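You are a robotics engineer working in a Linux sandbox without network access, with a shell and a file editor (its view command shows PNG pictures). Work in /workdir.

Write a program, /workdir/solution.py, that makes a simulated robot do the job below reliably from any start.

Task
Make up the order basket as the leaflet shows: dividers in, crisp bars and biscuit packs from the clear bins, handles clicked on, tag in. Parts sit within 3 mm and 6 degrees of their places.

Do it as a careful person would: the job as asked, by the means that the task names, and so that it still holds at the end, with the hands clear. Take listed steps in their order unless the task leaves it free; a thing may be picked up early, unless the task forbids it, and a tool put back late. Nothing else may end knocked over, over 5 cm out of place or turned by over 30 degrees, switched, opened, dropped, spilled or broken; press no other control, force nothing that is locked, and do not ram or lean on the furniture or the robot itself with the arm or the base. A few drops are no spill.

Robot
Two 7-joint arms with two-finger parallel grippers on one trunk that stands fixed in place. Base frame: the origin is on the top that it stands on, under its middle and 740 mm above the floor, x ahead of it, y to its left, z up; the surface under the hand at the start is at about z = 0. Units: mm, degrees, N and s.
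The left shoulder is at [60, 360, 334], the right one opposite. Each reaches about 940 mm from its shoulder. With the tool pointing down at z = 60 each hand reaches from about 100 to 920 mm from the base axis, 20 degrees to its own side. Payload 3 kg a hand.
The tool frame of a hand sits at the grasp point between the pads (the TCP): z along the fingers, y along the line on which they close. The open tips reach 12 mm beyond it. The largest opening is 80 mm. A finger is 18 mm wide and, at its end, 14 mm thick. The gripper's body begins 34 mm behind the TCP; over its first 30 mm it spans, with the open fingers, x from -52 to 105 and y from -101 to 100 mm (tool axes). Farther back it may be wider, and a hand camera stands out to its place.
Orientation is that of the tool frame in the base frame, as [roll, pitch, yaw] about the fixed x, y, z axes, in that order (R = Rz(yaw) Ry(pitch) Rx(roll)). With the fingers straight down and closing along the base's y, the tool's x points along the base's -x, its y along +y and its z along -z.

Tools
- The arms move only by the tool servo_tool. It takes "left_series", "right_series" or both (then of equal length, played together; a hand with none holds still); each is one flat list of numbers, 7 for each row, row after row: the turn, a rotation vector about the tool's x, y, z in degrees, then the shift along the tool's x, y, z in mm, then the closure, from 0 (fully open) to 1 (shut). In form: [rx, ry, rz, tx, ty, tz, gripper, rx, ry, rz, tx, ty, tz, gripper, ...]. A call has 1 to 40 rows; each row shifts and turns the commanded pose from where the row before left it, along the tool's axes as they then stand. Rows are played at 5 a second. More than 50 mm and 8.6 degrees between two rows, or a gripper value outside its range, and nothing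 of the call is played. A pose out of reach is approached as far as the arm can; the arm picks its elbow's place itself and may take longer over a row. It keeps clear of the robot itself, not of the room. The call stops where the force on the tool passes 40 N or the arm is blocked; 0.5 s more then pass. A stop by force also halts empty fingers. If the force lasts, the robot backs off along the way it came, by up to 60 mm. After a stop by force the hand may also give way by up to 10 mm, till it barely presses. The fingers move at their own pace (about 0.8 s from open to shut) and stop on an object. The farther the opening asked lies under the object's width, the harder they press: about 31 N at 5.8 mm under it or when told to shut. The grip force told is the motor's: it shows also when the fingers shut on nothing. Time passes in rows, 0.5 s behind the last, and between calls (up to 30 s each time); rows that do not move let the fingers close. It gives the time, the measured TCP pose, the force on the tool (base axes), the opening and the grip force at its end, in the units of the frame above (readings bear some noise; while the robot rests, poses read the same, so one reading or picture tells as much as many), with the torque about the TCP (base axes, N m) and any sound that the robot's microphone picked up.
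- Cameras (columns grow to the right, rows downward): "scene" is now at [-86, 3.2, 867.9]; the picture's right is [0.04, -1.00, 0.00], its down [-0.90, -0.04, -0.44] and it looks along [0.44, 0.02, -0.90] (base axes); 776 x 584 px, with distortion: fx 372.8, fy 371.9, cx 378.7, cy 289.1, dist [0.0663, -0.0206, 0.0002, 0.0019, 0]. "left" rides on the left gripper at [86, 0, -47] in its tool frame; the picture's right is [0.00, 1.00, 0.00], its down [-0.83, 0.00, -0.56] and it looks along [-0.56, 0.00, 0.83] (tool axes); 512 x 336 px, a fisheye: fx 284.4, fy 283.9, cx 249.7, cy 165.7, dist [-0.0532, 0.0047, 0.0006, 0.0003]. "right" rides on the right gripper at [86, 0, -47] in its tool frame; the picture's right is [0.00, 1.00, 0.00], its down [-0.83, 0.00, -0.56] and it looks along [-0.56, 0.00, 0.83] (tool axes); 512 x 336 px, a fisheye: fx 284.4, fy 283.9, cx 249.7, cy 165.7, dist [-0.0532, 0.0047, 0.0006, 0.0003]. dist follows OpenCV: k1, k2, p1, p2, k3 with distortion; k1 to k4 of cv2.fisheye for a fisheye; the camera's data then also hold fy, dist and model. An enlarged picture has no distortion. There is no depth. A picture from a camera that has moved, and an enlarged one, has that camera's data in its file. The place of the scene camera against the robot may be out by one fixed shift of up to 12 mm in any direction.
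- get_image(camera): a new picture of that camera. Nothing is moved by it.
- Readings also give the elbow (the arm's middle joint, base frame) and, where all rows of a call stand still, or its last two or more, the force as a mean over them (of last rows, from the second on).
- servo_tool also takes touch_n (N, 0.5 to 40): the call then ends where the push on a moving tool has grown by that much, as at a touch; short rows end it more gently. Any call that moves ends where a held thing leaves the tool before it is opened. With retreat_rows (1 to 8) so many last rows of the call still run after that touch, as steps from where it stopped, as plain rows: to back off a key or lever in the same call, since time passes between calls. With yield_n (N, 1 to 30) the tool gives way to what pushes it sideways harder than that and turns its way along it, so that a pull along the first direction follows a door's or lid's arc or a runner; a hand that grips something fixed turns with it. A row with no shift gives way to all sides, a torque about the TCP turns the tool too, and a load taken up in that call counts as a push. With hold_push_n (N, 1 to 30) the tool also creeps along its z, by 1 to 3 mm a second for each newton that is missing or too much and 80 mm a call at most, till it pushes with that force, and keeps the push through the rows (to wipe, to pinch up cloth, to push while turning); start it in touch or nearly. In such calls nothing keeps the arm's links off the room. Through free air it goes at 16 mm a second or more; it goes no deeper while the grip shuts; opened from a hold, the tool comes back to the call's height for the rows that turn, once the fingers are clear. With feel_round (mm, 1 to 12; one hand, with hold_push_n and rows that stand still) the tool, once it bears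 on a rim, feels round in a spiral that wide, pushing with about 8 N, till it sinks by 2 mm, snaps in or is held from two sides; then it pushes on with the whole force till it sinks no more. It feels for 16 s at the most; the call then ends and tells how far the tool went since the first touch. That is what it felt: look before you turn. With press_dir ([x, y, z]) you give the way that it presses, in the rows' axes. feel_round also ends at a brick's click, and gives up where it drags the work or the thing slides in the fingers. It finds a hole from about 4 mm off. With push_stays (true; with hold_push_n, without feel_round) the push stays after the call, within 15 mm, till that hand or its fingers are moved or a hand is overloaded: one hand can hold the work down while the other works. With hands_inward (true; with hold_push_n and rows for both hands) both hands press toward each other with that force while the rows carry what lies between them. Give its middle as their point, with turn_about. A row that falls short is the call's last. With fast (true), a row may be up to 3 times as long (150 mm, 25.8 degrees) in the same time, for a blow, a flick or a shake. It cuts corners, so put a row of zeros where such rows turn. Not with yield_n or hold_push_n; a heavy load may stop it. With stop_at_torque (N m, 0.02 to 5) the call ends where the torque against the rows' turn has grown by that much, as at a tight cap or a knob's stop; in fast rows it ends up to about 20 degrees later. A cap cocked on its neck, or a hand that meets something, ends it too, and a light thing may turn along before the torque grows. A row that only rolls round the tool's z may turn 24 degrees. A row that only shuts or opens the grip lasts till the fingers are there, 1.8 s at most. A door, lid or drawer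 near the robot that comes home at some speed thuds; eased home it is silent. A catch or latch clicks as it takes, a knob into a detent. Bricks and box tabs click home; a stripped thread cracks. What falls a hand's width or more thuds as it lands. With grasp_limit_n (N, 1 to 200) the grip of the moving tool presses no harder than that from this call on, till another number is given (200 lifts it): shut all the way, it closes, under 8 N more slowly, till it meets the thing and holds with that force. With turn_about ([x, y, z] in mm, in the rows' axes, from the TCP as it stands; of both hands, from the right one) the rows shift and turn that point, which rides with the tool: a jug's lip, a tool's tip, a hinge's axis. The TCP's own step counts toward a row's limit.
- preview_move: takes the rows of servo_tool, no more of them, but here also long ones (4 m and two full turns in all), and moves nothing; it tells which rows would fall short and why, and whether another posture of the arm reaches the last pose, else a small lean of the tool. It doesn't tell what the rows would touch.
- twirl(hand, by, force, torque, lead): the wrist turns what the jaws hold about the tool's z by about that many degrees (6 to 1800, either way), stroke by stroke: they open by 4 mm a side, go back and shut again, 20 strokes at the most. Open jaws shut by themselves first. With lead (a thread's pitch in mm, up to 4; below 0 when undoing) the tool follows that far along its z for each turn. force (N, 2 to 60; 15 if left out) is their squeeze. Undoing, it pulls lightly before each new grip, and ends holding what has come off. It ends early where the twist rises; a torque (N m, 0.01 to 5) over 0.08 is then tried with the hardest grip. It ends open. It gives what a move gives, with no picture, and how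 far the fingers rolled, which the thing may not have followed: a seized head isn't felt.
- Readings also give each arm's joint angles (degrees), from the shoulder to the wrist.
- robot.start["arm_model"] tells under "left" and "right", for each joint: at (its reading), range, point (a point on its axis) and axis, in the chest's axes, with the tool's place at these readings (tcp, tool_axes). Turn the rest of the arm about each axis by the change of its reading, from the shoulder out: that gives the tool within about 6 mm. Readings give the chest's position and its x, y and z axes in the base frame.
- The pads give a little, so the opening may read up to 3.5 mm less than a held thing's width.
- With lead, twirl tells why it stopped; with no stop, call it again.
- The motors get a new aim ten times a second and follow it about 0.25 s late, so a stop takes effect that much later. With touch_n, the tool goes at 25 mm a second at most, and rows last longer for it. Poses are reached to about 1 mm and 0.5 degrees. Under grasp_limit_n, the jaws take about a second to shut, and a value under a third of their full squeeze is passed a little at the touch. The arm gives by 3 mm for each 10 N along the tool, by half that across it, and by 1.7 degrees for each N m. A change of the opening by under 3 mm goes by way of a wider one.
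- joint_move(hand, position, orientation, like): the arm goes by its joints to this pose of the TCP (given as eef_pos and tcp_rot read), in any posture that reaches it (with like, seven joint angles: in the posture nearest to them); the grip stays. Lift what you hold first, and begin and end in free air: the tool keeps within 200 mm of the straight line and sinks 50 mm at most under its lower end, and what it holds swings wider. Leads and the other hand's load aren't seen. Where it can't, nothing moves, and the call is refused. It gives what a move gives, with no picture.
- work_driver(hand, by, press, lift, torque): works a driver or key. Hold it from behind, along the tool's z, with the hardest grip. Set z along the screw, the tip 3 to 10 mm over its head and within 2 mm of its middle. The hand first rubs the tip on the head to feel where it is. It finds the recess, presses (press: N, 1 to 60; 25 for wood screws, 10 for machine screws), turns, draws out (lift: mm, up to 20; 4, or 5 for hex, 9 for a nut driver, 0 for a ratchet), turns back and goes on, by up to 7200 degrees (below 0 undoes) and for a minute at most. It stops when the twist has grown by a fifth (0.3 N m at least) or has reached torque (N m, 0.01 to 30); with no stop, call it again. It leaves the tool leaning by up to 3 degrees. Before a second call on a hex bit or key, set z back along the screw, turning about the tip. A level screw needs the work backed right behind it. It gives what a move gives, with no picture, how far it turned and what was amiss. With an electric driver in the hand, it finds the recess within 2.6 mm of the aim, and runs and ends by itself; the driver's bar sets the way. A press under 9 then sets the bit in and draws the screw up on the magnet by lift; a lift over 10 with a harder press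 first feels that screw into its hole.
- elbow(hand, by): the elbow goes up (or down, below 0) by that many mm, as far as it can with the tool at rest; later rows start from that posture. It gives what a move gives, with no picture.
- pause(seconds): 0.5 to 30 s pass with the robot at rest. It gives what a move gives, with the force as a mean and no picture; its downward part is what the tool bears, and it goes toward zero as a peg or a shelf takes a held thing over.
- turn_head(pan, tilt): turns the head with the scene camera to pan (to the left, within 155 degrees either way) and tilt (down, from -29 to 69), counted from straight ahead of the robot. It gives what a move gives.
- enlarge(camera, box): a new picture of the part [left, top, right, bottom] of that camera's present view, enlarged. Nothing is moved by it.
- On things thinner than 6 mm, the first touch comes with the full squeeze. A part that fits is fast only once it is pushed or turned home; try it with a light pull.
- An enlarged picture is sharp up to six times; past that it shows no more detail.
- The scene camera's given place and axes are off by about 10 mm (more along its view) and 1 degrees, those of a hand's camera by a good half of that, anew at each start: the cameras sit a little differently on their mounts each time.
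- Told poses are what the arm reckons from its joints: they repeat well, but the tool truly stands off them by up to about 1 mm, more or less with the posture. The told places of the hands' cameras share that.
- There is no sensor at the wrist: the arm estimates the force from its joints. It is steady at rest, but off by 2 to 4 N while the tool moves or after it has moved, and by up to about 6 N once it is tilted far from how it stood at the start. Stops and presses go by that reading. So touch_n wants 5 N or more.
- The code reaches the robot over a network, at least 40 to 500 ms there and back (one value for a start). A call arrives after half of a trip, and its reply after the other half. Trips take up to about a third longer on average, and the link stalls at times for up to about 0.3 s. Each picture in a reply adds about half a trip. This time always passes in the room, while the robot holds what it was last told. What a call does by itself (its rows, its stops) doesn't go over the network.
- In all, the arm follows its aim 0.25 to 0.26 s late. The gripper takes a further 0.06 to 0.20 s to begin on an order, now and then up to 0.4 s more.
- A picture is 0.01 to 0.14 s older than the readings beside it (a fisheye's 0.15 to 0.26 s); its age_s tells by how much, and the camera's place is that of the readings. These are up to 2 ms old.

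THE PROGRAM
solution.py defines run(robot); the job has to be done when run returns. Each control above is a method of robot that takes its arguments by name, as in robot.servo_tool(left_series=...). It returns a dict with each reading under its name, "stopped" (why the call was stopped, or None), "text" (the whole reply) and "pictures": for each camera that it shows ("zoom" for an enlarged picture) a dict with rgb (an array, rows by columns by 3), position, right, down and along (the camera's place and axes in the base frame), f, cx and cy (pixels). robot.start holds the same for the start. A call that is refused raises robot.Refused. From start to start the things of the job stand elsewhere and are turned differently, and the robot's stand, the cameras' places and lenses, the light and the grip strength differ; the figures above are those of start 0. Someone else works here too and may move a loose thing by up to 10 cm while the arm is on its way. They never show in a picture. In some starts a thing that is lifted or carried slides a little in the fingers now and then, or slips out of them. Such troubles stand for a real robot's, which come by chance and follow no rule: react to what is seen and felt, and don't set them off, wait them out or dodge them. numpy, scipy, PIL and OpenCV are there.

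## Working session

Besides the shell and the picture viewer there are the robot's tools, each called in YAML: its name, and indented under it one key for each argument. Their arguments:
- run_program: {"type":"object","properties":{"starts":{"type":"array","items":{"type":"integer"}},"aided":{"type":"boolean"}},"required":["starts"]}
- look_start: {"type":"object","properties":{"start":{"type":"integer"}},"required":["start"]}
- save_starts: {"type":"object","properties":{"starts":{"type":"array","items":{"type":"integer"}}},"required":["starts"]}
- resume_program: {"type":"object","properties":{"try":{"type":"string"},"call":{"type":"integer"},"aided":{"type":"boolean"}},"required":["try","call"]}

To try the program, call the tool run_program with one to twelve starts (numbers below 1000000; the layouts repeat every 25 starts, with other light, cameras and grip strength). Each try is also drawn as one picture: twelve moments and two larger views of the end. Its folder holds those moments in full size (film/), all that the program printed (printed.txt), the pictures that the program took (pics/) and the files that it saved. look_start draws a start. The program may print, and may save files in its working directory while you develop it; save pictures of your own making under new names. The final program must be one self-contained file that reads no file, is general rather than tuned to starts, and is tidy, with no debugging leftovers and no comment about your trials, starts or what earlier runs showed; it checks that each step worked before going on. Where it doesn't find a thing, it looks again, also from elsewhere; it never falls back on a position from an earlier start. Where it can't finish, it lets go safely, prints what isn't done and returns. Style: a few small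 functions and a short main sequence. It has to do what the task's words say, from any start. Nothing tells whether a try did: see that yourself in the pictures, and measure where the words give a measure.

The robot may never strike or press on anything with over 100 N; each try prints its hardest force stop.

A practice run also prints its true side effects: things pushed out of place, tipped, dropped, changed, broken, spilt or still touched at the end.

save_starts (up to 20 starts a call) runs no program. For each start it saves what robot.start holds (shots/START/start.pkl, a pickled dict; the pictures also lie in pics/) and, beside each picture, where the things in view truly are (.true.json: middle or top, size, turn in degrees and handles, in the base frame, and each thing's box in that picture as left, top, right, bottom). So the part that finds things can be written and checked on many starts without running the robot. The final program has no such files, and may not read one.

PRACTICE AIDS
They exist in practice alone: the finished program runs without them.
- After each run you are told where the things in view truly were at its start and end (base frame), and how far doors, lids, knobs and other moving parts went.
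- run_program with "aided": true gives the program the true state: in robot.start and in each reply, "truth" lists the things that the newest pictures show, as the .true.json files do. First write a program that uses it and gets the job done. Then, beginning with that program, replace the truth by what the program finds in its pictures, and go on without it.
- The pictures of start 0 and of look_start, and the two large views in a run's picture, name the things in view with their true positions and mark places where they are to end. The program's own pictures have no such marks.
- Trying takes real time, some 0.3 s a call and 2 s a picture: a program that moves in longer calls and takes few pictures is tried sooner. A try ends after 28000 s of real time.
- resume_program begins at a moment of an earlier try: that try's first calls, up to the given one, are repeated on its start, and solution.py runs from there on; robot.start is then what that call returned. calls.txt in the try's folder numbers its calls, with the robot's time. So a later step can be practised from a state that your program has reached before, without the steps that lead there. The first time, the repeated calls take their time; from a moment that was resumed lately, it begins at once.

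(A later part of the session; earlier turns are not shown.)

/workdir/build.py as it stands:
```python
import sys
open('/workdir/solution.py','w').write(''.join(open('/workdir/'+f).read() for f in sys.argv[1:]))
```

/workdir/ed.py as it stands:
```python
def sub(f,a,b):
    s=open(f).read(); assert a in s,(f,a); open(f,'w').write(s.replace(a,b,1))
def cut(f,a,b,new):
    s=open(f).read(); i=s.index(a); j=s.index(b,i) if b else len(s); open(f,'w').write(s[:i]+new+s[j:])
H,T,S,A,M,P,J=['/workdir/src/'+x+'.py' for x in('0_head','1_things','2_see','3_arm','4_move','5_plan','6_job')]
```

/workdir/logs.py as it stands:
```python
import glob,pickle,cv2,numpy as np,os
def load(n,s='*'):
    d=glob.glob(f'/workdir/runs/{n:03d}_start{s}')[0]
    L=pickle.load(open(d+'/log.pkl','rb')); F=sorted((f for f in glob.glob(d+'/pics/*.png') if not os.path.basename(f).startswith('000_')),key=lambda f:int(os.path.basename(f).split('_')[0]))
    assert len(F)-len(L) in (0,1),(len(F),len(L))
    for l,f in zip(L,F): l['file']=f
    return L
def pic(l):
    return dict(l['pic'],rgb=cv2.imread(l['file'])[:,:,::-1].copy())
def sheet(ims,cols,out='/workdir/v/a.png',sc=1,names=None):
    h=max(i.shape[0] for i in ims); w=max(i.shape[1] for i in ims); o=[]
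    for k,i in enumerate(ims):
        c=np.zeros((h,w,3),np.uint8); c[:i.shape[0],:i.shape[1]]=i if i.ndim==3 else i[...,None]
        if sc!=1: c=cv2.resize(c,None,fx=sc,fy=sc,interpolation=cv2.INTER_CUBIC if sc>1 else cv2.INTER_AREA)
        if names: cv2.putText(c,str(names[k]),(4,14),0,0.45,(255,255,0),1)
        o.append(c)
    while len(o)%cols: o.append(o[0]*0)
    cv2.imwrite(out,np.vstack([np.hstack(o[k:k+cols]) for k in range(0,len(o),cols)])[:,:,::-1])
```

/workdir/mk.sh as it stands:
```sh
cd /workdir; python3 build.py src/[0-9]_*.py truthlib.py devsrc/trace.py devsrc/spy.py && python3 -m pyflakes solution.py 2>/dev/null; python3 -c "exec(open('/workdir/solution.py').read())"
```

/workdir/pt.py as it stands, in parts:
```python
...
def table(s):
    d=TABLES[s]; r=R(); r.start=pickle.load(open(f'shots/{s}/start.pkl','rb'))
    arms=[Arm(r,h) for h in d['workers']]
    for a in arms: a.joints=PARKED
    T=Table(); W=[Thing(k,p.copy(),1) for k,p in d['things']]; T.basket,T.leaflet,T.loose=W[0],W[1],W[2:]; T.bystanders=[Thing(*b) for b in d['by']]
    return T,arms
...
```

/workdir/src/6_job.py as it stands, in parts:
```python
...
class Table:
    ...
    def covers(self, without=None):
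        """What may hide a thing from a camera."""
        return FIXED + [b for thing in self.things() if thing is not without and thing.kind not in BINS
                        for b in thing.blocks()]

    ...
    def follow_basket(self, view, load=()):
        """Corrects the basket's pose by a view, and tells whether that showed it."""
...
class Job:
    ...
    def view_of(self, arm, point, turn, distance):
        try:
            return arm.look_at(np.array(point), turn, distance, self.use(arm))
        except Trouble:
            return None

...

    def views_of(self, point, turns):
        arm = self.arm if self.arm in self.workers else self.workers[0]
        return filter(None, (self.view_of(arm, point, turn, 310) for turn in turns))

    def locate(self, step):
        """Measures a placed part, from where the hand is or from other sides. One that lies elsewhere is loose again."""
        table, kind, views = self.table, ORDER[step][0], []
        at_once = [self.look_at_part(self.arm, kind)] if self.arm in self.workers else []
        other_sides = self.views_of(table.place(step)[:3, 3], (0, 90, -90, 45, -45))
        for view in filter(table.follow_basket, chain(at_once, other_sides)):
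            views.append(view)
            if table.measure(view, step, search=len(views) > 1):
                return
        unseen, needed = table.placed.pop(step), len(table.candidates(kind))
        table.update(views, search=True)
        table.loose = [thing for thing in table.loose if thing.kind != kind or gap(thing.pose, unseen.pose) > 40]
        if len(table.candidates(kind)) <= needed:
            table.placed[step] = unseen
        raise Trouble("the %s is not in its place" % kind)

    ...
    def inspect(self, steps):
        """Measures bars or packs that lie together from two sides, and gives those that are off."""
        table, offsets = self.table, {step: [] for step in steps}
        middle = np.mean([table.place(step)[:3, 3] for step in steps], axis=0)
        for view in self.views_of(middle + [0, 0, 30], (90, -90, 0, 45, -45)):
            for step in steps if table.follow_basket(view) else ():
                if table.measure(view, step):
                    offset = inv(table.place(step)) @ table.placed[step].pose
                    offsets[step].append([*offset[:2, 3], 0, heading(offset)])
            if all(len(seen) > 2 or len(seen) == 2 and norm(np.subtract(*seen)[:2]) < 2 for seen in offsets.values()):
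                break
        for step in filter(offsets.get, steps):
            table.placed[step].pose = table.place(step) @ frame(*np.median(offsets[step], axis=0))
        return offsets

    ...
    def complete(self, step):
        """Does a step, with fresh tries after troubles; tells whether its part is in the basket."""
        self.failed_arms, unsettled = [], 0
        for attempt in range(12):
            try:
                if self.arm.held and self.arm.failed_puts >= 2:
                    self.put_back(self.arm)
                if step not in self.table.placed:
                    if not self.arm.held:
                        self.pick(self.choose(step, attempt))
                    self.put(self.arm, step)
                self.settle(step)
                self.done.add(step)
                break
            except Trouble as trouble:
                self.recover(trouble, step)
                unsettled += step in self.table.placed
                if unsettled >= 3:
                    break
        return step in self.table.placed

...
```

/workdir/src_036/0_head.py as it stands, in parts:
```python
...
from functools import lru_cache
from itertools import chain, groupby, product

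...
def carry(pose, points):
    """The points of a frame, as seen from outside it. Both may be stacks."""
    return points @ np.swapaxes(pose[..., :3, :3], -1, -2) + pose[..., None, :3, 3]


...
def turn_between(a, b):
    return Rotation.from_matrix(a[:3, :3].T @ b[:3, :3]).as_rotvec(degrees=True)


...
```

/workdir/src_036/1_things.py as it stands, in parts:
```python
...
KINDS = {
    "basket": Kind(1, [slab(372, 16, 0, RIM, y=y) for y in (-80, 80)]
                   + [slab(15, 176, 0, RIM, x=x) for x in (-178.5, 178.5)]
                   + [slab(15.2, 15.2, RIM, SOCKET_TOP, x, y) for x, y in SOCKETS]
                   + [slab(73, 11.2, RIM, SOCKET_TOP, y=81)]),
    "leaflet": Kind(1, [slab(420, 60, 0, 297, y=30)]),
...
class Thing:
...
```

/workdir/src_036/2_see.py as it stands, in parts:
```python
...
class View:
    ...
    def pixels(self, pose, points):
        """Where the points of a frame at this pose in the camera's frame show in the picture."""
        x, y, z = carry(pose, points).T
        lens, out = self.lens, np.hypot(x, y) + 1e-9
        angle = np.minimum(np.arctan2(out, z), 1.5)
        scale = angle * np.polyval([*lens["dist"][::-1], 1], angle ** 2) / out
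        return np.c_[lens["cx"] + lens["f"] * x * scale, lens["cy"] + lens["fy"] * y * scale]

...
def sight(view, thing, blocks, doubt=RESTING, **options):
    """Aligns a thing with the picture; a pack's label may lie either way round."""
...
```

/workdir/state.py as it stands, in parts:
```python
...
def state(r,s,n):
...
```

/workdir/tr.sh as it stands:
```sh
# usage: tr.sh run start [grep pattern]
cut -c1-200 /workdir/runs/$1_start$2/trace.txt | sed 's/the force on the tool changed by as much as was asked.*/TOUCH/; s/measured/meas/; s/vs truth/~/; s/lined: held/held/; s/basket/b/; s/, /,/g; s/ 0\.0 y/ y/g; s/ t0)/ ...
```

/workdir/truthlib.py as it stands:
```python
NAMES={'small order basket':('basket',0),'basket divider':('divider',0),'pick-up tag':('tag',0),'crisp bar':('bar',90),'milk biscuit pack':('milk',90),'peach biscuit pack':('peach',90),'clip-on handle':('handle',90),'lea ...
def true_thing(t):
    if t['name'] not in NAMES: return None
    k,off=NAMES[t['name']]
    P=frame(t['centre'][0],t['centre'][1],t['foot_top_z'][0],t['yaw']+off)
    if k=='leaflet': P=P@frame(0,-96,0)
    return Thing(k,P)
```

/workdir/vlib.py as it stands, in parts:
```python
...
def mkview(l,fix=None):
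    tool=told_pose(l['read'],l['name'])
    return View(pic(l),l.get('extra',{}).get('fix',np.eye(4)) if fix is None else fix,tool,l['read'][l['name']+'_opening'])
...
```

```bash
cd /workdir; sh tr.sh 037 915 '.' | cut -c1-190 | head -36; sh tr.sh 037 915 'reach|low hover|PICK milk' | cut -c1-200
```

```text
[39 t=66] camera right 4 [0.3,2.0,-2.4]
[39 t=66] camera left 0 [0.0,0.0,0.0]
[39 t=66] stock ['right'] pos(211,53)0.17 boa(425,139)0.36 bas(272,-545)0.00 lea(516,-554)0.25 han(454,-187)1.04 han(505,-885)0.59 bar(274,-260)1.13 bar(286,-150)0.82 bar(292,-92)0.78 bar(37
[39 t=66] PICK divider [419.5,-418.1] right cost 3.4 [0.0,62.0] 30 4 (180,0,0)
[44 t=104]   seen (0.5 -1.4 y0.1)
[50 t=114]   picked 3.6 3.6
[54 t=120]   held 0.60/0.87/0.79 (-0.0 -0.1 y0.2) slid [0.0,-0.0,0.2] pitch 0.0 b 0.99/0.80/0.76 (-0.2 0.8 y-0.0) fall -0 tilt 0 cam 0/0
[56 t=121]   held 0.62/0.90/0.80 (-0.2 -0.8 -1.0 y-0.0) slid [0.0,-0.0,0.2] pitch 0.0 b 0.55/0.85/0.82 (0.1 0.8 y0.1) fall -0 tilt 0 cam 0/0
[59 t=131]   lowered True (0,0) [-1.7,-0.0,0.2] [-0.7,1.6,2.3]
[64 t=138]   meas divider None 1.00/0.23/0.20 [0.0,-0.0,0.0] yaw 0.0 ~ (-0.3 1.1 y0.2) b 1.00/0.90/0.86 (-1.1 -0.0 y0.2)
[67 t=143]   meas divider None 1.00/0.23/0.20 [0.0,0.0,0.0] yaw 0.0 ~ (-0.4 0.1 y0.4) b 0.75/0.71/0.58 (-0.1 0.2 y0.4)
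[71 t=149]   meas divider None 1.00/0.23/0.20 [0.0,-0.0,0.0] yaw 0.0 ~ (0.5 -0.0 y0.2) b 0.59/0.75/0.69 (0.0 0.8 y0.2)
[76 t=156]   meas divider None 1.00/0.23/0.20 [0.0,-0.0,0.0] yaw 0.0 ~ (-0.6 0.3 y0.4) b 0.95/0.71/0.58 (-0.3 -0.1 y0.4)
[79 t=160]   meas divider None 1.00/0.23/0.20 [0.0,-0.0,0.0] yaw 0.0 ~ (0.1 0.2 y0.6) b 0.49/0.75/0.59 (-0.1 0.9 y0.6)
Step 1: the divider is not in its place
[82 t=173]   meas divider None 0.54/0.57/0.45 [0.0,-0.0,0.0] yaw 0.0 ~ (-1.2 0.2 y0.5) b 0.59/0.72/0.58 (-0.2 -0.6 y0.5)
[85 t=177]   meas divider None 0.54/0.57/0.45 [0.0,-0.0,0.0] yaw 0.0 ~ (0.4 0.5 y0.1) b 0.73/0.70/0.58 (-0.5 0.6 y0.1)
[90 t=184]   meas divider None 0.54/0.57/0.45 [0.0,-0.0,0.0] yaw 0.0 ~ (0.5 0.2 y0.1) b 0.60/0.77/0.66 (-0.2 0.7 y0.1)
[95 t=191]   meas divider None 0.54/0.57/0.45 [0.0,-0.0,0.0] yaw 0.0 ~ (0.0 -0.1 y0.4) b 0.94/0.71/0.58 (0.1 0.6 y0.4)
[98 t=195]   meas divider None 0.54/0.57/0.45 [0.0,-0.0,0.0] yaw 0.0 ~ (-0.3 -0.4 y0.4) b 0.49/0.74/0.59 (0.4 0.3 y0.4)
Step 1: the divider is not in its place
[101 t=209]   meas divider None 0.60/0.56/0.25 [0.0,-0.0,0.0] yaw 0.0 ~ (-1.4 0.8 y0.4) b 0.59/0.72/0.59 (-0.8 -0.8 y0.4)
[104 t=213]   meas divider None 0.60/0.56/0.25 [0.0,-0.0,0.0] yaw 0.0 ~ (0.7 0.3 y0.1) b 0.73/0.69/0.56 (-0.3 0.8 y0.1)
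[109 t=221]   meas divider None 0.60/0.56/0.25 [0.0,-0.0,0.0] yaw 0.0 ~ (0.6 0.4 y0.1) b 0.61/0.79/0.69 (-0.4 0.7 y0.1)
[114 t=228]   meas divider None 0.60/0.56/0.25 [0.0,-0.0,0.0] yaw 0.0 ~ (0.2 -0.2 y0.4) b 0.94/0.71/0.57 (0.2 0.8 y0.4)
[117 t=233]   meas divider None 0.60/0.56/0.25 [0.0,-0.0,0.0] yaw -0.0 ~ (-0.7 0.2 y0.4) b 0.49/0.72/0.59 (-0.2 -0.1 y0.4)
Step 1: the divider is not in its place
[118 t=243] PICK divider [457.2,-684.9] right cost 1.0 [0.0,62.0] 0 4 (180,0,0)
[123 t=249]   seen (-0.9 -0.7 y0.1)
[129 t=259]   picked 3.5 3.6
[132 t=264]   held 0.70/0.93/0.88 (-0.5 0.2 1.0 y0.4) slid [0.0,-0.0,0.2] pitch -0.0 b 0.95/0.84/0.84 (-0.7 1.0 y0.2) fall 0 tilt 0 cam 0/0
[134 t=265]   held 0.74/0.93/0.88 (-1.7 -0.3 y0.2) slid [0.0,-0.0,0.2] pitch -0.0 b 0.75/0.86/0.81 (-0.8 0.9 y0.4) fall 0 tilt 0 cam 0/0
[137 t=275]   lowered True (0,0) [-2.5,-0.5,0.1] [0.3,0.4,2.1]
[142 t=281]   meas divider True 0.93/0.72/0.71 [0.0,0.0,0.0] yaw 0.0 ~ (0.5 1.6 y0.3) b 0.97/0.74/0.62 (-1.6 0.1 y0.3)
[142 t=281] PICK bar [285.8,-145.4] right cost 9.6 [45.0,27.0] 0 30 (0,0,0)
[147 t=319]   seen (0.0 1.8 -2.0 y0.1)
[283 t=705]   low hover 198.0 slant 27.8 [-49.0,-20.0,-18.0,162.0,-149.0,-17.0,-136.0]
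[308 t=750] PICK milk [4.8,-619.6] right cost 8.9 [0.0,30.0] 45 47 (0,0,0)
[313 t=765] PICK milk [-3.6,-626.0] right cost 11.0 [0.0,30.0] 30 47 (0,0,0)
[338 t=825] PICK milk [253.8,-830.7] right cost 13.3 [0.0,23.0] 30 73 (180,0,0)
[359 t=881]   low hover 157.8 slant 37.9 [7.0,-11.0,13.0,165.0,153.0,-28.0,-193.0]
   [360 servo_tool t=882] {'right hand out of reach,approached as far as the arm can': "row 3 (row 3: the arm would meet the robot's body; short by 11.0 mm and 2.0 degrees)"}
Step 8: the arm was stopped: out of reach
   [361 servo_tool t=883] {'right hand out of reach,approached as far as the arm can': 'row 3 (row 3: joint 6 at its end (1 is at the shoulder); short by 15.0 mm and 0.0 degrees)'}
[364 t=907]   low hover 200.0 slant 56.6 [10.0,-24.0,10.0,166.0,154.0,-31.0,-194.0]
   [365 servo_tool t=908] {'right hand out of reach,approached as far as the arm can': "row 5 (row 5: the arm would meet the robot's body; short by 22.0 mm and 4.0 degrees)"}
Step 8: the arm was stopped: out of reach
   [366 servo_tool t=910] {'right hand out of reach,approached as far as the arm can': 'row 3 (row 3: joint 6,7 at its end (1 is at the shoulder); short by 8.0 mm and 0.0 degrees)'}
[369 t=935]   low hover 158.1 slant 37.5 [7.0,-8.0,3.0,161.0,159.0,-30.0,-188.0]
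[385 t=980]   low hover 157.8 slant 38.0 [5.0,-9.0,8.0,162.0,157.0,-29.0,-190.0]
[400 t=1021]   low hover 157.8 slant 38.0 [7.0,-11.0,8.0,165.0,157.0,-29.0,-191.0]
   [401 servo_tool t=1022] {'right hand out of reach,approached as far as the arm can': "row 3 (row 3: the arm would meet the robot's body; short by 21.0 mm and 4.0 degrees)"}
Step 8: the arm was stopped: out of reach
   [402 servo_tool t=1023] {'right hand out of reach,approached as far as the arm can': 'row 3 (row 3: joint 6 at its end (1 is at the shoulder); short by 17.0 mm and 0.0 degrees)'}
[412 t=1053]   low hover 200.0 slant 27.8 [-42.0,-32.0,0.0,170.0,-156.0,-28.0,-171.0]
```

```bash
cd /workdir && sh tr.sh 037 902 '.' | cut -c1-170 | awk '/PICK handle/{n++} n>=1' | head -32; sh tr.sh 037 905 '.' | cut -c1-200 | grep -B6 -A4 "Step 8"
```

```text
[414 t=1033] PICK handle [450.5,148.2] left cost 1.0 [16.0,87.0] 0 10 (180,0,0)
[420 t=1047]   seen (-1.3 2.1 y-0.4)
[426 t=1058]   picked 9.0 9.0
[428 t=1062]   held 0.68/0.89/0.86 (-2.8 1.7 y-0.5 t2) slid [0.0,0.0,0.4] pitch -0.0 b 0.92/0.72/0.60 (0.5 0.7 y0.5) fall 0 tilt 0 cam 0/-1
[430 t=1064]   held 0.63/0.84/0.72 (-3.6 0.7 y-0.5 t2) slid [0.0,0.0,0.4] pitch -0.0 b 0.79/0.71/0.62 (1.4 -0.7 y0.1) fall 0 tilt 0 cam 0/-1
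[432 t=1068]   lowered False (0,0) [1.2,-0.5,11.8] [1.5,0.2,3.3]
[434 t=1069]   held 0.63/0.84/0.72 (-2.6 0.6 -1.0 y0.1 t1) slid [0.0,0.0,0.4] pitch -0.0 b 0.79/0.73/0.67 (1.7 -0.8 y0.2) fall 0 tilt 0 cam 0/-1
[436 t=1073]   lowered False (0,0) [-1.4,0.3,9.4] [0.2,-1.5,2.3]
[438 t=1074]   held 0.62/0.86/0.74 (-3.7 0.4 -1.0 y0.2 t1) slid [0.0,0.0,0.4] pitch -0.0 b 0.80/0.77/0.69 (1.9 -0.4 y0.2) fall 0 tilt 0 cam 0/-1
[440 t=1078]   lowered False (2.2,0) [-0.5,-0.8,12.0] [1.0,-1.5,3.5]
[442 t=1079]   held 0.62/0.84/0.72 (-2.5 -0.9 y-0.8) slid [0.0,0.0,0.4] pitch -0.0 b 0.77/0.72/0.62 (2.1 -0.7 y0.2) fall 0 tilt 0 cam 0/-1
[444 t=1083]   lowered False (-2.2,0) [1.9,-0.1,11.8] [-0.6,-0.2,2.3]
[446 t=1084]   held 0.62/0.86/0.77 (-2.6 -0.1 -1.0 y0.2) slid [0.0,0.0,0.4] pitch -0.0 b 0.79/0.70/0.61 (1.8 -0.6 y0.2) fall 0 tilt 0 cam 0/-1
[448 t=1087]   lowered False (0,2) [0.1,2.3,12.1] [-0.9,-1.2,3.5]
[450 t=1089]   held 0.62/0.86/0.76 (-3.5 0.3 -0.0 y0.2) slid [0.0,0.0,0.4] pitch -0.0 b 0.79/0.73/0.67 (1.3 -0.9 y0.2) fall 0 tilt 0 cam 0/-1
[452 t=1092]   lowered False (0,-2) [0.4,-2.3,12.1] [-1.3,-1.9,3.0]
[454 t=1094]   held 0.62/0.88/0.78 (-1.9 -0.4 y0.2) slid [0.0,0.0,0.4] pitch -0.0 b 0.77/0.74/0.67 (1.9 -0.5 y0.2) fall 0 tilt 0 cam 0/-1
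[456 t=1098]   lowered False (4.2,0) [-3.8,0.2,9.5] [-0.3,1.5,3.6]
[458 t=1099]   held 0.62/0.86/0.73 (-1.4 0.0 y0.2) slid [0.0,0.0,0.4] pitch -0.0 b 0.77/0.72/0.62 (1.8 -0.8 y0.2) fall 0 tilt 0 cam 0/-1
[460 t=1103]   lowered False (-4.2,0) [3.5,0.1,11.9] [-0.5,-0.6,2.9]
Step 11: the handle does not go in
[464 t=1111]   held 0.61/0.86/0.72 (-2.3 0.1 y-0.8) slid [0.0,0.0,0.4] pitch -0.0 b 0.95/0.77/0.64 (1.0 0.5 y0.1) fall 0 tilt 0 cam 180/-1
[466 t=1113]   held 0.62/0.85/0.71 (-1.6 0.2 -0.0 y0.1) slid [0.0,0.0,0.4] pitch -0.0 b 0.90/0.81/0.81 (0.9 -1.1 y0.1) fall 0 tilt 0 cam 180/-1
   [468 servo_tool t=1118] {'stopped': 'stopped in row 13 (left hand): TOUCH','heard': 'snap'}
[469 t=1120]   lowered True (0,0) [0.8,-0.3,0.2] [0.3,-0.8,2.5]
[474 t=1126]   meas handle True 0.92/0.99/0.97 [-0.0,0.0,0.0] yaw 0.0 ~ (0.7 0.0 y0.3) b 0.91/0.87/0.81 (-0.2 0.9 y-0.7)
[474 t=1126] PICK handle [499.1,-557.6] right cost 3.3 [16.0,87.0] 30 10 (180,0,0)
[481 t=1139]   seen (-1.8 -1.4 y-0.1)
[487 t=1150]   picked 9.2 9.2
[490 t=1155]   held 0.47/0.98/0.86 (-2.3 0.2 y0.3) slid [0.0,0.0,-0.2] pitch 0.0 b 0.92/0.89/0.82 (-0.7 -1.6 y-0.3) fall 0 tilt 0 cam 0/-1
[492 t=1157]   held 0.47/0.98/0.87 (-2.0 0.9 -0.0 y-0.3) slid [0.0,0.0,-0.2] pitch 0.0 b 0.61/0.86/0.84 (-0.9 -1.2 y-0.3) fall 0 tilt 0 cam 0/-1
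   [494 servo_tool t=1162] {'stopped': 'stopped in row 13 (right hand): TOUCH','heard': 'snap'}
[277 t=736] PICK milk [285.3,-417.9] right cost 8.5 [0.0,34.0] 45 47 (180,0,0)
[281 t=751]   seen (0.3 -0.6 -2.0 y0.3)
[287 t=764]   picked 47.2 47.2
   REFUSED joint_move {'hand': '','position': [284.7,124.3,234.2],'orientation': [-180.0,-45.0,-90.4],'like': [69.0,30.7,2.0,89.7,-14.3,102.8,-16.0]} from [19.4,13.0,-10.4,114.7,1.8,
   REFUSED joint_move {'hand': '','position': [284.7,124.3,234.2],'orientation': [-180.0,-45.0,-90.4],'like': [69.0,30.7,2.0,89.7,-14.3,102.8,-16.0]} from [42.6,21.7,-2.4,102.3,-6.7,
   REFUSED joint_move {'hand': '','position': [284.7,124.3,234.2],'orientation': [-180.0,-45.0,-90.4],'like': [69.0,30.7,2.0,89.7,-14.3,102.8,-16.0]} from [54.3,26.3,1.5,95.9,-10.9,1
Step 8: the move was refused: it found no way there; nothing moved
[301 t=785]   held 0.88/0.90/0.87 (-1.1 0.2 -0.0 y0.0) slid [2.6,-0.0,1.9] pitch 3.0 b 0.46/0.72/0.56 (-0.5 -0.5 y-0.4) fall 46 tilt 0 cam 0/0
[307 t=795]   meas milk True 1.00/0.60/0.56 [-4.8,-8.2,0.1] yaw 2.7 ~ (1.7 0.1 0.1 y-0.5) b 0.51/0.75/0.60 (-0.3 -0.2 y-0.3)
[319 t=821]   drawn r [-131.0,-42.0] yaw 83 lean 0 dz 0.1
[320 t=821]   meas milk True 1.00/0.71/0.64 [0.0,-0.3,0.2] yaw 0.8 ~ (0.8 -0.4 0.2 y0.2) b 0.52/0.75/0.64 (0.1 -0.4 y-0.6)
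```

```bash
cd /workdir && cat state.py crop.py show.py | head -90
```

```text
from vlib import *
def state(r,s,n):
    L=load(r,s); l=min(L,key=lambda l:abs(l['n']-n)); ex=l['extra']
    st=pickle.load(open('shots/0/start.pkl','rb')) if not os.path.exists(f'shots/{s}/start.pkl') else pickle.load(open(f'shots/{s}/start.pkl','rb'))
    class Rb: start=st
    job=Job(Rb); T=job.table; placed=list(ex['placed'].values())
    for k,p in ex['things']:
        t=Thing(k,p.copy(),1)
        if k=='basket': T.basket=t
        elif k=='leaflet': T.leaflet=t
        elif not any(np.allclose(p,q) for q in placed): T.loose.append(t)
    T.placed={k:Thing(ORDER[k][0],p.copy()) for k,p in ex['placed'].items()}
    for a in job.arms:
        a.joints=np.array(l['read'][a.side+'_joint angles'])
        if a.side==l['name']: job.arm=a
    return job,l
import sys
from vlib import *
ims=[];names=[]
u=float(sys.argv[1])
for a in sys.argv[2:]:
    r,s,n=map(int,a.split(':')); L=load(r,s); l=min(L,key=lambda l:abs(l['n']-n))
    v=mkview(l); B=[p for k,p in l['extra']['things'] if k=='basket'][0]
    c=v.pixels(inv(v.pose)@B,np.array([[u,0,20.]]))[0].astype(int); im=np.pad(pic(l)['rgb'],((100,100),(100,100),(0,0)))
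    ims.append(cv2.resize(im[c[1]:c[1]+200,c[0]:c[0]+200],None,fx=2.3,fy=2.3,interpolation=cv2.INTER_CUBIC)); names.append('%d:%d'%(s,l['n']))
sheet(ims,3,names=names)
import sys
from logs import *
ims=[];names=[]
for a in sys.argv[1:]:
    r,s,n=map(int,a.split(':')); L=load(r,s); l=min(L,key=lambda l:abs(l['n']-n)); ims.append(pic(l)['rgb']); names.append('%d:%d'%(s,l['n']))
sheet(ims,2,names=names,sc=1.4 if len(ims)<=4 else 1.2)
```

```bash
cd /workdir && cat > t73.py <<'E'
from state import *
import sys
r,s=int(sys.argv[1]),int(sys.argv[2]); step=int(sys.argv[3])
ims=[]
for n in map(int,sys.argv[4:]):
    job,l=state(r,s,n); T=job.table; v=mkview(l); T.follow_basket(v)
    th,place=T.placed[step],T.place(step)
    seen=sight(v,Thing(th.kind,place),T.covers(th),(3,1,3,1,3,1))
    print(l['n'],(inv(place)@v.pose)[:3,3].round(),'%.2f %.2f %.2f'%(seen.shown,seen.support,seen.firmness),(inv(place)@seen.pose)[:3,3].round(1),turn_between(place,seen.pose).round(1))
    im=cv2.resize(pic(l)['rgb'],None,fx=3,fy=3,interpolation=cv2.INTER_CUBIC)
    for p in seen.matches[2][seen.matches[3]>0.15]: cv2.circle(im,tuple((p*3+1).astype(int)),1,(255,0,0),-1)
    c=(v.pixels(inv(v.pose)@place,np.array([[0,0,40.]]))[0]*3).astype(int); im=np.pad(im,((300,300),(300,300),(0,0)))
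    ims.append(im[c[1]+50:c[1]+550,c[0]+30:c[0]+570])
sheet(ims,3)
E
rm -f v/a.png; OMP_NUM_THREADS=1 python3 t73.py 37 915 0 64 67 71 76 79 82
```

```text
64 [ 15.  89. 343.] 0.98 0.52 0.49 [-3.2  0.5 -2.6] [ 0.3  2.  -0.6]
67 [  3.  -1. 312.] 1.00 0.92 0.41 [-0.1 -0.   1.4] [-0.  -0.   0.1]
71 [  2.   1. 312.] 1.00 0.88 0.55 [ 0.  -0.1  0.5] [-0.4  0.5  0.1]
76 [  4.   0. 312.] 1.00 0.86 0.41 [-0.2 -0.2  0.9] [-0.3  0.5  0. ]
79 [  3.  -2. 312.] 1.00 0.84 0.71 [0.1 0.4 1.1] [-0.1 -0.  -0. ]
82 [-82. -29. 314.] 0.97 0.46 0.45 [-0.7  3.8  2.2] [3.  0.9 0.2]
```

View /workdir/v/a.png

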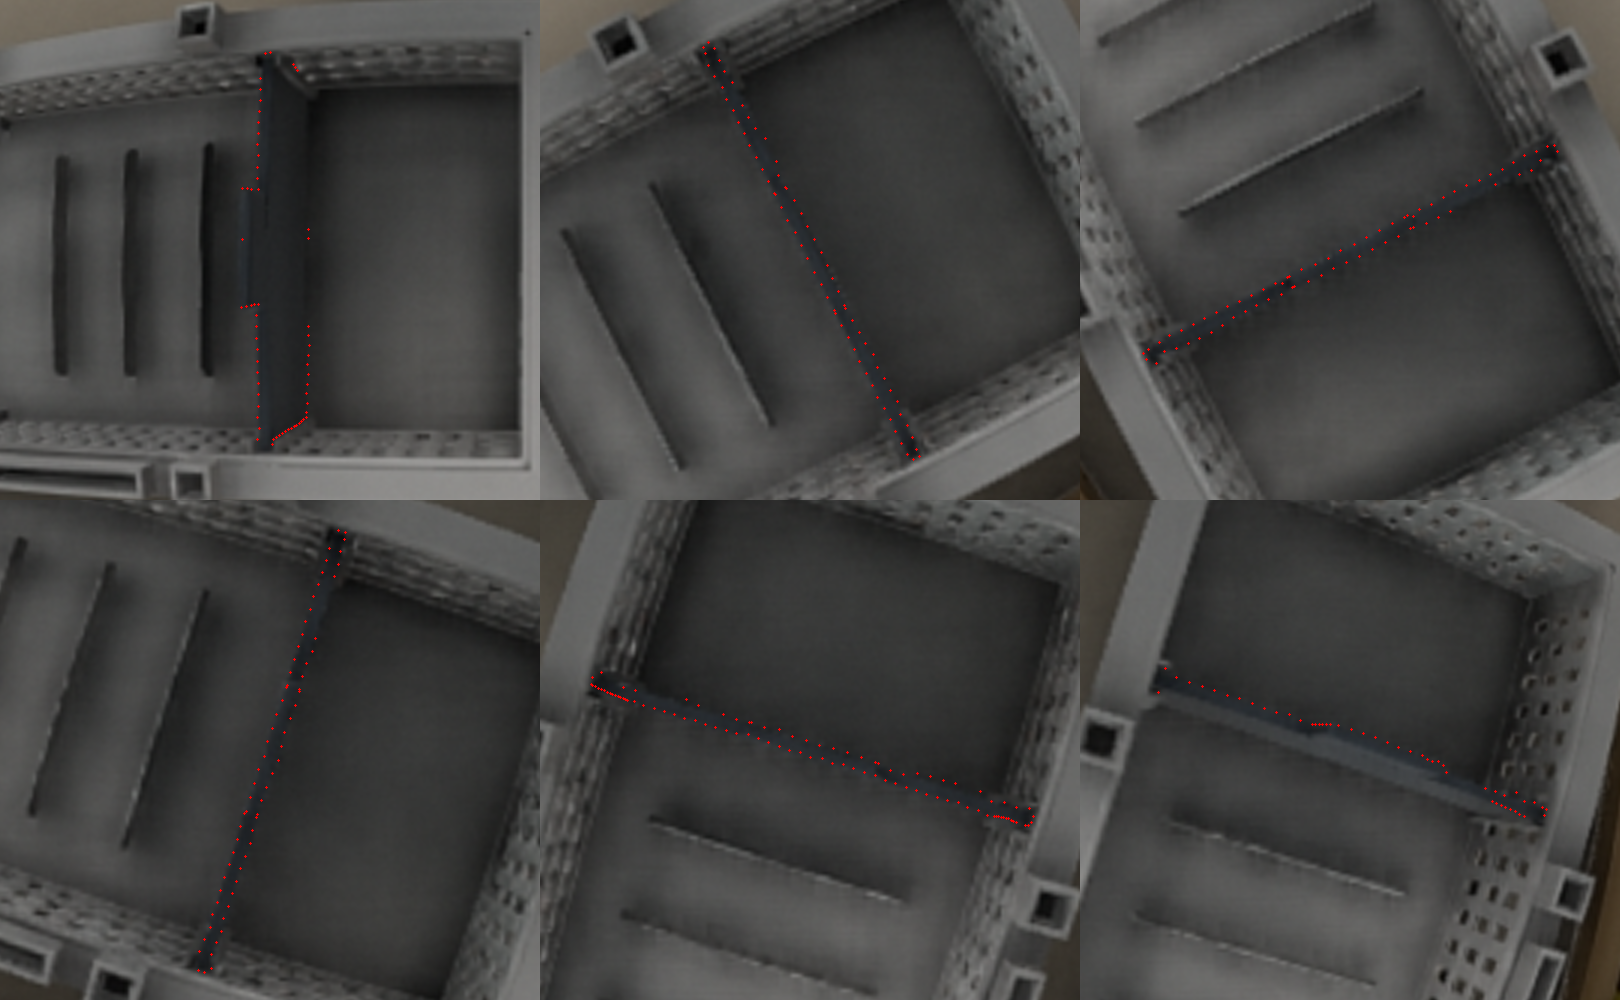

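```bash
cd /workdir && sh tr.sh 037 915 '.' | cut -c1-175 | awk '/\[338 /{n++} n>=1' | head -42
```

```text
[338 t=825]   drawn r [262.0,22.0] yaw -93 lean 0 dz 2.2
[338 t=825] ROOM milk [291.1,-806.7] cost 19.0 to [253.8,-830.7]
[338 t=825] PICK milk [253.8,-830.7] right cost 13.3 [0.0,23.0] 30 73 (180,0,0)
[341 t=835]   seen (-0.5 0.0 -2.0 y0.3)
[347 t=845]   picked 73.0 73.0
[349 t=848]   held 0.76/0.83/0.77 (-0.0 0.0 0.8 y-0.6 t15) slid [0.6,0.4,2.7] pitch 1.3 b 0.74/0.77/0.65 (-0.1 -0.6 y-0.1) fall 63 tilt 15 cam 0/0
[355 t=856]   meas milk True 1.00/0.67/0.63 [-3.2,5.5,0.1] yaw -11.5 ~ (-0.3 -1.2 0.1 y0.7) b 0.86/0.73/0.60 (-0.5 -1.2 y0.2)
[359 t=881]   low hover 157.8 slant 37.9 [7.0,-11.0,13.0,165.0,153.0,-28.0,-193.0]
   [360 servo_tool t=882] {'right hand out of reach,approached as far as the arm can': "row 3 (row 3: the arm would meet the robot's body; short by 11.0 mm and 2.0 degrees)"}
Step 8: the arm was stopped: out of reach
   [361 servo_tool t=883] {'right hand out of reach,approached as far as the arm can': 'row 3 (row 3: joint 6 at its end (1 is at the shoulder); short by 15.0 mm and 0.0 degre
[362 t=883]   meas milk True 1.00/0.78/0.72 [-2.4,5.4,0.6] yaw -12.4 ~ (0.7 -0.2 0.6 y-0.2) b 0.42/0.82/0.67 (-0.0 -0.2 y0.2)
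[364 t=907]   low hover 200.0 slant 56.6 [10.0,-24.0,10.0,166.0,154.0,-31.0,-194.0]
   [365 servo_tool t=908] {'right hand out of reach,approached as far as the arm can': "row 5 (row 5: the arm would meet the robot's body; short by 22.0 mm and 4.0 degrees)"}
Step 8: the arm was stopped: out of reach
   [366 servo_tool t=910] {'right hand out of reach,approached as far as the arm can': 'row 3 (row 3: joint 6,7 at its end (1 is at the shoulder); short by 8.0 mm and 0.0 degr
[367 t=910]   meas milk True 1.00/0.80/0.74 [-2.0,5.4,0.9] yaw -12.3 ~ (1.3 -0.5 0.9 y-0.3) b 0.49/0.82/0.73 (0.1 -1.0 y0.0)
[369 t=935]   low hover 158.1 slant 37.5 [7.0,-8.0,3.0,161.0,159.0,-30.0,-188.0]
[374 t=947]   drawn r [-133.0,-30.0] yaw -52 lean 20 dz -0.6
[375 t=947]   meas milk True 1.00/0.78/0.76 [-1.0,0.6,0.4] yaw -3.8 ~ (-0.2 -0.5 0.3 y2.3) b 0.54/0.68/0.54 (-0.3 -0.8 y0.1)
[379 t=955]   meas milk True 1.00/0.81/0.68 [-0.3,-0.5,0.3] yaw 0.6 ~ (0.1 -1.4 0.3 y-0.0) b 0.95/0.66/0.52 (-0.4 -0.1 y0.4)
[379 t=955]   meas milk True 1.00/0.71/0.64 [-1.1,0.6,0.5] yaw -4.8 ~ (-0.2 -0.3 0.5 y1.5) b 0.95/0.66/0.52 (-0.4 -0.1 y0.4)
[381 t=957]   meas milk True 1.00/0.60/0.58 [-0.4,-0.3,0.4] yaw 1.6 ~ (0.5 -0.4 0.4 y0.6) b 0.94/0.71/0.58 (-0.1 0.0 y0.0)
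[381 t=957]   meas milk True 1.00/0.64/0.63 [-1.3,1.5,0.6] yaw -5.1 ~ (-0.4 1.4 0.6 y1.0) b 0.94/0.71/0.58 (-0.1 0.0 y0.0)
[381 t=957]   inspected 6 [[-0.3,-0.5,0.6],[-0.4,-0.3,1.6]] true(-1.0 y1)
[381 t=957]   inspected 7 [[-1.1,0.6,-4.8],[-1.3,1.5,-5.1]] true(-1.0 y-6)
[385 t=980]   low hover 157.8 slant 38.0 [5.0,-9.0,8.0,162.0,157.0,-29.0,-190.0]
[390 t=991]   drawn r [-131.0,-28.0] yaw -45 lean 20 dz 0.3
[394 t=998]   meas milk True 1.00/0.77/0.61 [-0.4,-0.4,0.1] yaw 0.3 ~ (1.7 -1.0 0.1 y-0.4) b 0.95/0.68/0.55 (1.3 0.0 y0.3)
[394 t=998]   meas milk True 1.00/0.67/0.58 [0.6,-3.1,0.2] yaw -2.8 ~ (1.1 -0.6 0.2 y-0.5) b 0.95/0.68/0.55 (1.3 0.0 y0.3)
[396 t=1001]   meas milk True 1.00/0.63/0.62 [-0.7,-0.3,0.3] yaw 1.1 ~ (0.9 -0.7 0.3 y0.3) b 0.94/0.76/0.68 (0.7 0.0 y0.2)
[396 t=1001]   meas milk True 1.00/0.61/0.59 [0.3,-2.0,0.3] yaw -3.2 ~ (0.0 0.6 0.3 y-1.0) b 0.94/0.76/0.68 (0.7 0.0 y0.2)
[396 t=1001]   inspected 6 [[-0.4,-0.4,0.3],[-0.7,-0.3,1.1]] true(-1.0 y1)
[396 t=1001]   inspected 7 [[0.6,-3.1,-2.8],[0.3,-2.0,-3.2]] true(1.0 -3.0 y-2)
[400 t=1021]   low hover 157.8 slant 38.0 [7.0,-11.0,8.0,165.0,157.0,-29.0,-191.0]
   [401 servo_tool t=1022] {'right hand out of reach,approached as far as the arm can': "row 3 (row 3: the arm would meet the robot's body; short by 21.0 mm and 4.0 degrees)"}
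Step 8: the arm was stopped: out of reach
   [402 servo_tool t=1023] {'right hand out of reach,approached as far as the arm can': 'row 3 (row 3: joint 6 at its end (1 is at the shoulder); short by 17.0 mm and 0.0 degr
[406 t=1030]   meas milk True 1.00/0.79/0.63 [-0.3,-0.4,0.1] yaw 0.3 ~ (0.1 -0.9 0.1 y-0.3) b 0.95/0.67/0.53 (-0.3 0.2 y0.3)
[406 t=1030]   meas milk True 1.00/0.67/0.59 [0.7,-2.7,0.2] yaw -1.8 ~ (-0.4 -0.2 0.2 y0.5) b 0.95/0.67/0.53 (-0.3 0.2 y0.3)
[408 t=1034]   meas milk True 1.00/0.62/0.58 [-0.5,0.1,0.3] yaw 1.0 ~ (0.1 -0.5 0.3 y-0.0) b 0.95/0.73/0.63 (-0.4 -0.6 y-0.0)
[408 t=1034]   meas milk True 1.00/0.65/0.59 [0.5,-2.0,0.3] yaw -2.6 ~ (-0.9 0.3 0.3 y-0.6) b 0.95/0.73/0.63 (-0.4 -0.6 y-0.0)
```

```bash
cd /workdir && grep -c "meet the robot" runs/03[3-7]_*/trace.txt | grep -v ":0"; cat logs.py | head -30; python3 - <<'E'
from logs import *
L=load(37,915); print(type(L),len(L),L[0].keys()); print([l['n'] for l in L if 355<l['n']<370])
E
cat devsrc/spy.py | head -50
```

```text
runs/033_start715/trace.txt:1
runs/033_start716/trace.txt:1
runs/033_start720/trace.txt:1
runs/036_start813/trace.txt:1
runs/036_start816/trace.txt:1
runs/037_start915/trace.txt:3
import glob,pickle,cv2,numpy as np,os
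def load(n,s='*'):
    d=glob.glob(f'/workdir/runs/{n:03d}_start{s}')[0]
    L=pickle.load(open(d+'/log.pkl','rb')); F=sorted((f for f in glob.glob(d+'/pics/*.png') if not os.path.basename(f).startswith('000_')),key=lambda f:int(os.path.basename(f).split('_')[0]))
    assert len(F)-len(L) in (0,1),(len(F),len(L))
    for l,f in zip(L,F): l['file']=f
    return L
def pic(l):
    return dict(l['pic'],rgb=cv2.imread(l['file'])[:,:,::-1].copy())
def sheet(ims,cols,out='/workdir/v/a.png',sc=1,names=None):
    h=max(i.shape[0] for i in ims); w=max(i.shape[1] for i in ims); o=[]
    for k,i in enumerate(ims):
        c=np.zeros((h,w,3),np.uint8); c[:i.shape[0],:i.shape[1]]=i if i.ndim==3 else i[...,None]
        if sc!=1: c=cv2.resize(c,None,fx=sc,fy=sc,interpolation=cv2.INTER_CUBIC if sc>1 else cv2.INTER_AREA)
        if names: cv2.putText(c,str(names[k]),(4,14),0,0.45,(255,255,0),1)
        o.append(c)
    while len(o)%cols: o.append(o[0]*0)
    cv2.imwrite(out,np.vstack([np.hstack(o[k:k+cols]) for k in range(0,len(o),cols)])[:,:,::-1])
<class 'list'> 97 dict_keys(['n', 'name', 'cam', 'tag', 'pic', 'truth', 'read', 'extra', 'file'])
[362, 367]


import sys as _sys, io as _io, pickle as _pk, time as _time, traceback as _tb
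class Spy:
    """development wrapper: counts calls, keeps truth and picture metadata"""
    def __init__(s, robot):
        s.r=robot; s.start=robot.start; s.Refused=robot.Refused; s.n=0; s.log=[]; s.truth=robot.start.get('truth'); s.tag=''; s.read=robot.start; s.extra={}
    def __getattr__(s,name):
        f=getattr(s.r,name)
        def call(**kw):
            s.n+=1
            try: r=f(**kw)
            except s.Refused as e:
                print('   REFUSED',name,{k:np.round(v,1).tolist() if isinstance(v,list) and len(v)<8 else '' for k,v in kw.items()},'from',s.read.get(kw.get('hand','')+'_joint angles'),str(e)[:200]); raise
            if 'hold_push_n' in kw and not getattr(s,'told',0): s.told=1; open('push.txt','w').write(r['text'])
            if 'clock' in r: s.read=r
            if r.get('pictures'):
                s.truth=r.get('truth')
                for c,p in r['pictures'].items():
                    s.log.append(dict(n=s.n,name=c,cam=kw.get('camera'),tag=s.tag,pic={k:v for k,v in p.items() if k!='rgb'},truth=s.truth,read={k:v for k,v in s.read.items() if k not in('pictures','text','truth','arm_model')},extra=dict(s.extra)))
            odd={k:(v.split('; the comm')[0].replace('the force on the tool changed by as much as was asked','TOUCH') if isinstance(v,str) else v) for k,v in r.items() if not k.startswith(('left_','right_','chest','head','left joints allow','right joints allow','stops so far')) and k not in('text','pictures','truth','clock') and not k.startswith('stopped in') and v}
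            if odd: print('   [%d %s t=%.0f] %s'%(s.n,name,s.read['clock'],str(odd)[:260]))
            return r
        return call
    def save(s): _pk.dump(s.log,open('log.pkl','wb'))
def say(*a):
    print('[%d t=%.0f]'%(SPY.n,SPY.read['clock']),*[np.round(x,1).tolist() if isinstance(x,(np.ndarray,float)) else x for x in a])
_run=run
def run(robot):
    global SPY
    SPY=Spy(robot); _out=_sys.stdout; _sys.stdout=_buf=_io.StringIO()
    try: _run(SPY)
    except Exception: _tb.print_exc(); print(_tb.format_exc())
    finally:
        SPY.save(); say('end; cpu',_time.process_time()); _sys.stdout=_out
        open('trace.txt','w').write(_buf.getvalue()); print('\n'.join(l[:150] for l in _buf.getvalue().splitlines() if l.startswith(('Step','Stopped','Not done','The basket','Trace','  File')) or 'Error' in l)[-700:])
```

```bash
cd /workdir && python3 - <<'E'
from ed import *
sub(H,"from itertools import chain, groupby, product","from itertools import chain, cycle, groupby, product")
sub(J,'''    def views_of(self, point, turns):
        arm = self.arm if self.arm in self.workers else self.workers[0]
        return filter(None, (self.view_of(arm, point, turn, 310) for turn in turns))
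''','''    def views_of(self, points, turns):
        arm = self.arm if self.arm in self.workers else self.workers[0]
        return filter(None, (self.view_of(arm, point, turn, 310) for point, turn in zip(cycle(points), turns)))
''')
sub(J,'''        other_sides = self.views_of(table.place(step)[:3, 3], (0, 90, -90, 45, -45))
''','''        beside = carry(table.place(step), np.array([[0, 130, 0], [0, -130, 0]]) * KINDS[kind].stands)
        other_sides = self.views_of(beside, (0, 90, -90, 45, -45))
''')
sub(J,"self.views_of(middle + [0, 0, 30], ","self.views_of([middle + [0, 0, 30]], ")
sub(J,"if unsettled >= 3:","if unsettled >= 4:")
E
cat mkresume.py; sed -n 55,70p runs/037_start915/calls.txt | cut -c1-120
```

```text
# python3 mkresume.py run start call [extra python for job]
import sys,subprocess
from state import *
r,s,n=map(int,sys.argv[1:4]); extra=sys.argv[4] if len(sys.argv)>4 else 'pass'
L=load(r,s); l=max((l for l in L if l['n']<=n),key=lambda l:l['n']); ex=l['extra']
st=pickle.load(open('shots/0/start.pkl','rb'))
st={k:(np.array(v).tolist() if k!='arm_model' else v) for k,v in st.items() if k=='arm_model' or k.startswith(('left_','right_','chest'))}; st['stopped']=None
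fix={x['name']:x['extra']['fix'].tolist() for x in L if x['n']<=n and not np.allclose(x['extra']['fix'],np.eye(4))}
placed={k:p.tolist() for k,p in ex['placed'].items()}
things=[(k,p.tolist()) for k,p in ex['things'] if not any(np.allclose(p,q) for q in placed.values())]
open('devsrc/resume.py','w').write(f'''
def run(robot):
    now=robot.start; robot.start={st!r}
    job=Job(robot); T=job.table
    for a in job.arms: a.aim=told_pose(now,a.side); a.note(dict(now,stopped=None)); a.asked_opening=a.opening; a.camera_fix=np.array({fix!r}.get(a.side,np.eye(4)))
    job.workers=[a for a in job.arms if a.side in {list(fix)!r}]; job.arm=[a for a in job.arms if a.side=={l['name']!r}][0]
    for k,p in {things!r}:
        t=Thing(k,np.array(p),1)
        if k=='basket': T.basket=t
        elif k=='leaflet': T.leaflet=t
        else: T.loose.append(t)
    T.placed={{k:Thing(ORDER[k][0],np.array(p)) for k,p in {placed!r}.items()}}
    arm=job.arm
    {extra}
    job.leave(); print('Step done',sorted(job.done))
''')
subprocess.run('python3 build.py src/[0-9]_*.py truthlib.py devsrc/resume.py devsrc/trace.py devsrc/spy.py',shell=True)
55 121.3 s servo_tool
56 121.4 s get_image
57 122.8 s servo_tool
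58 127.2 s servo_tool
59 131.0 s servo_tool
60 132.2 s servo_tool
61 134.4 s servo_tool
62 136.7 s servo_tool
63 138.1 s servo_tool
64 138.1 s get_image
65 140.2 s joint_move
66 142.8 s joint_move
67 142.8 s get_image
68 144.8 s joint_move
69 146.7 s joint_move
70 148.6 s joint_move
```

```bash
cd /workdir && OMP_NUM_THREADS=1 python3 mkresume.py 37 915 64 "job.look_at_part=lambda arm,kind:arm.look(); job.settle(0); say('settled')"
```

```text
(no output)
```

resume_program:
  try: "037_start915"
  call: 64
  aided: true

```text
start 915: the program ran to its end; ended at 148 s after 7 calls; force stops 0; side effects: none; picture: runs/038_start915/film.png
truly, at the start (base frame, mm): small order basket middle [270.0, -545.0, 39.0], turned -90.0 degrees; basket divider middle [420.0, -418.0, 46.0], turned -82.0 degrees; basket divider middle [457.0, -686.0, 46.0], turned -82.0 degrees; pick-up tag middle [438.0, -552.0, 34.0], turned -82.0 degrees; crisp bar middle [292.0, -92.0, 18.0], turned -94.0 degrees; crisp bar middle [286.0, -149.0, 18.0], turned -97.0 degrees; crisp bar middle [372.0, -39.0, 14.0], turned -94.0 degrees; crisp bar middle [274.0, -262.0, 18.0], turned -98.0 degrees; milk biscuit pack middle [292.0, -807.0, 19.0], turned 87.0 degrees; milk biscuit pack middle [-2.0, -626.0, 15.0], turned -85.0 degrees; peach biscuit pack middle [309.0, -1010.0, 15.0], turned 59.0 degrees; peach biscuit pack middle [305.0, -902.0, 19.0], turned -88.0 degrees; clip-on handle middle [454.0, -186.0, 53.0], turned -10.0 degrees; clip-on handle middle [504.0, -889.0, 53.0], turned 29.0 degrees; low biscuit pack bin middle [260.0, -860.0, 18.0], turned -90.0 degrees; left handle holder middle [454.0, -186.0, 10.0], turned -100.0 degrees
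truly, at the end (base frame, mm): small order basket middle [269.0, -545.0, 39.0], turned -90.0 degrees; basket divider middle [269.0, -466.0, 42.0], turned 0.0 degrees; basket divider middle [457.0, -686.0, 46.0], turned -82.0 degrees; pick-up tag middle [438.0, -552.0, 34.0], turned -82.0 degrees; crisp bar middle [292.0, -92.0, 18.0], turned -94.0 degrees; crisp bar middle [286.0, -149.0, 18.0], turned -97.0 degrees; crisp bar middle [372.0, -39.0, 14.0], turned -94.0 degrees; crisp bar middle [274.0, -262.0, 18.0], turned -98.0 degrees; milk biscuit pack middle [292.0, -807.0, 19.0], turned 87.0 degrees; milk biscuit pack middle [-2.0, -626.0, 15.0], turned -85.0 degrees; peach biscuit pack middle [309.0, -1010.0, 15.0], turned 59.0 degrees; peach biscuit pack middle [305.0, -902.0, 19.0], turned -88.0 degrees; clip-on handle middle [454.0, -186.0, 53.0], turned -10.0 degrees; clip-on handle middle [504.0, -889.0, 53.0], turned 29.0 degrees
Step done []
Step score BAD 376.2 mm 88 deg | d:0.0/158.0 b:226.8/339.3/264.3/301.8 m:368.6/314.7 p:231.0/241.4 h:359.7/376.2 t:105.6
```

```bash
cd /workdir && sh tr.sh 038 915 | cut -c1-180; sh mk.sh
```

```text
[1 t=138]   meas divider True 1.00/0.60/0.54 [0.0,0.0,0.0] yaw -0.0 ~ (-0.5 0.0 y0.3) b 1.00/0.91/0.87 (-0.0 -0.1 y0.3)
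[1 t=138] settled
Step done []
Step score BAD 376.2 mm 88 deg | d:0.0/158.0 b:226.8/339.3/264.3/301.8 m:368.6/314.7 p:231.0/241.4 h:359.7/376.2 t:105.6
errors {'divider': [[0.0,0.0,0.0,0.0],[0.0,158.0,0.0,0.0]],'bar': [[5.0,226.8,0.0,-8.0],[5.0,339.2,0.0,-8.0],[5.0,264.2,0.0,-8.0],[5.0,301.8,0.0,-8.0]],'milk': [[207.0,-305.0,
[5 t=146] end; cpu 0.6
```

```bash
cd /workdir && OMP_NUM_THREADS=1 python3 mkresume.py 37 915 64 "[say('side',(inv(T.place(0))@v.pose)[:3,3],T.follow_basket(v),T.measure(v,0)) for v in job.views_of(carry(T.place(0), np.array([[0, 130, 0], [0, -130, 0]])), (0, 90, -90, 45, -45))]"
```

```text
(no output)
```

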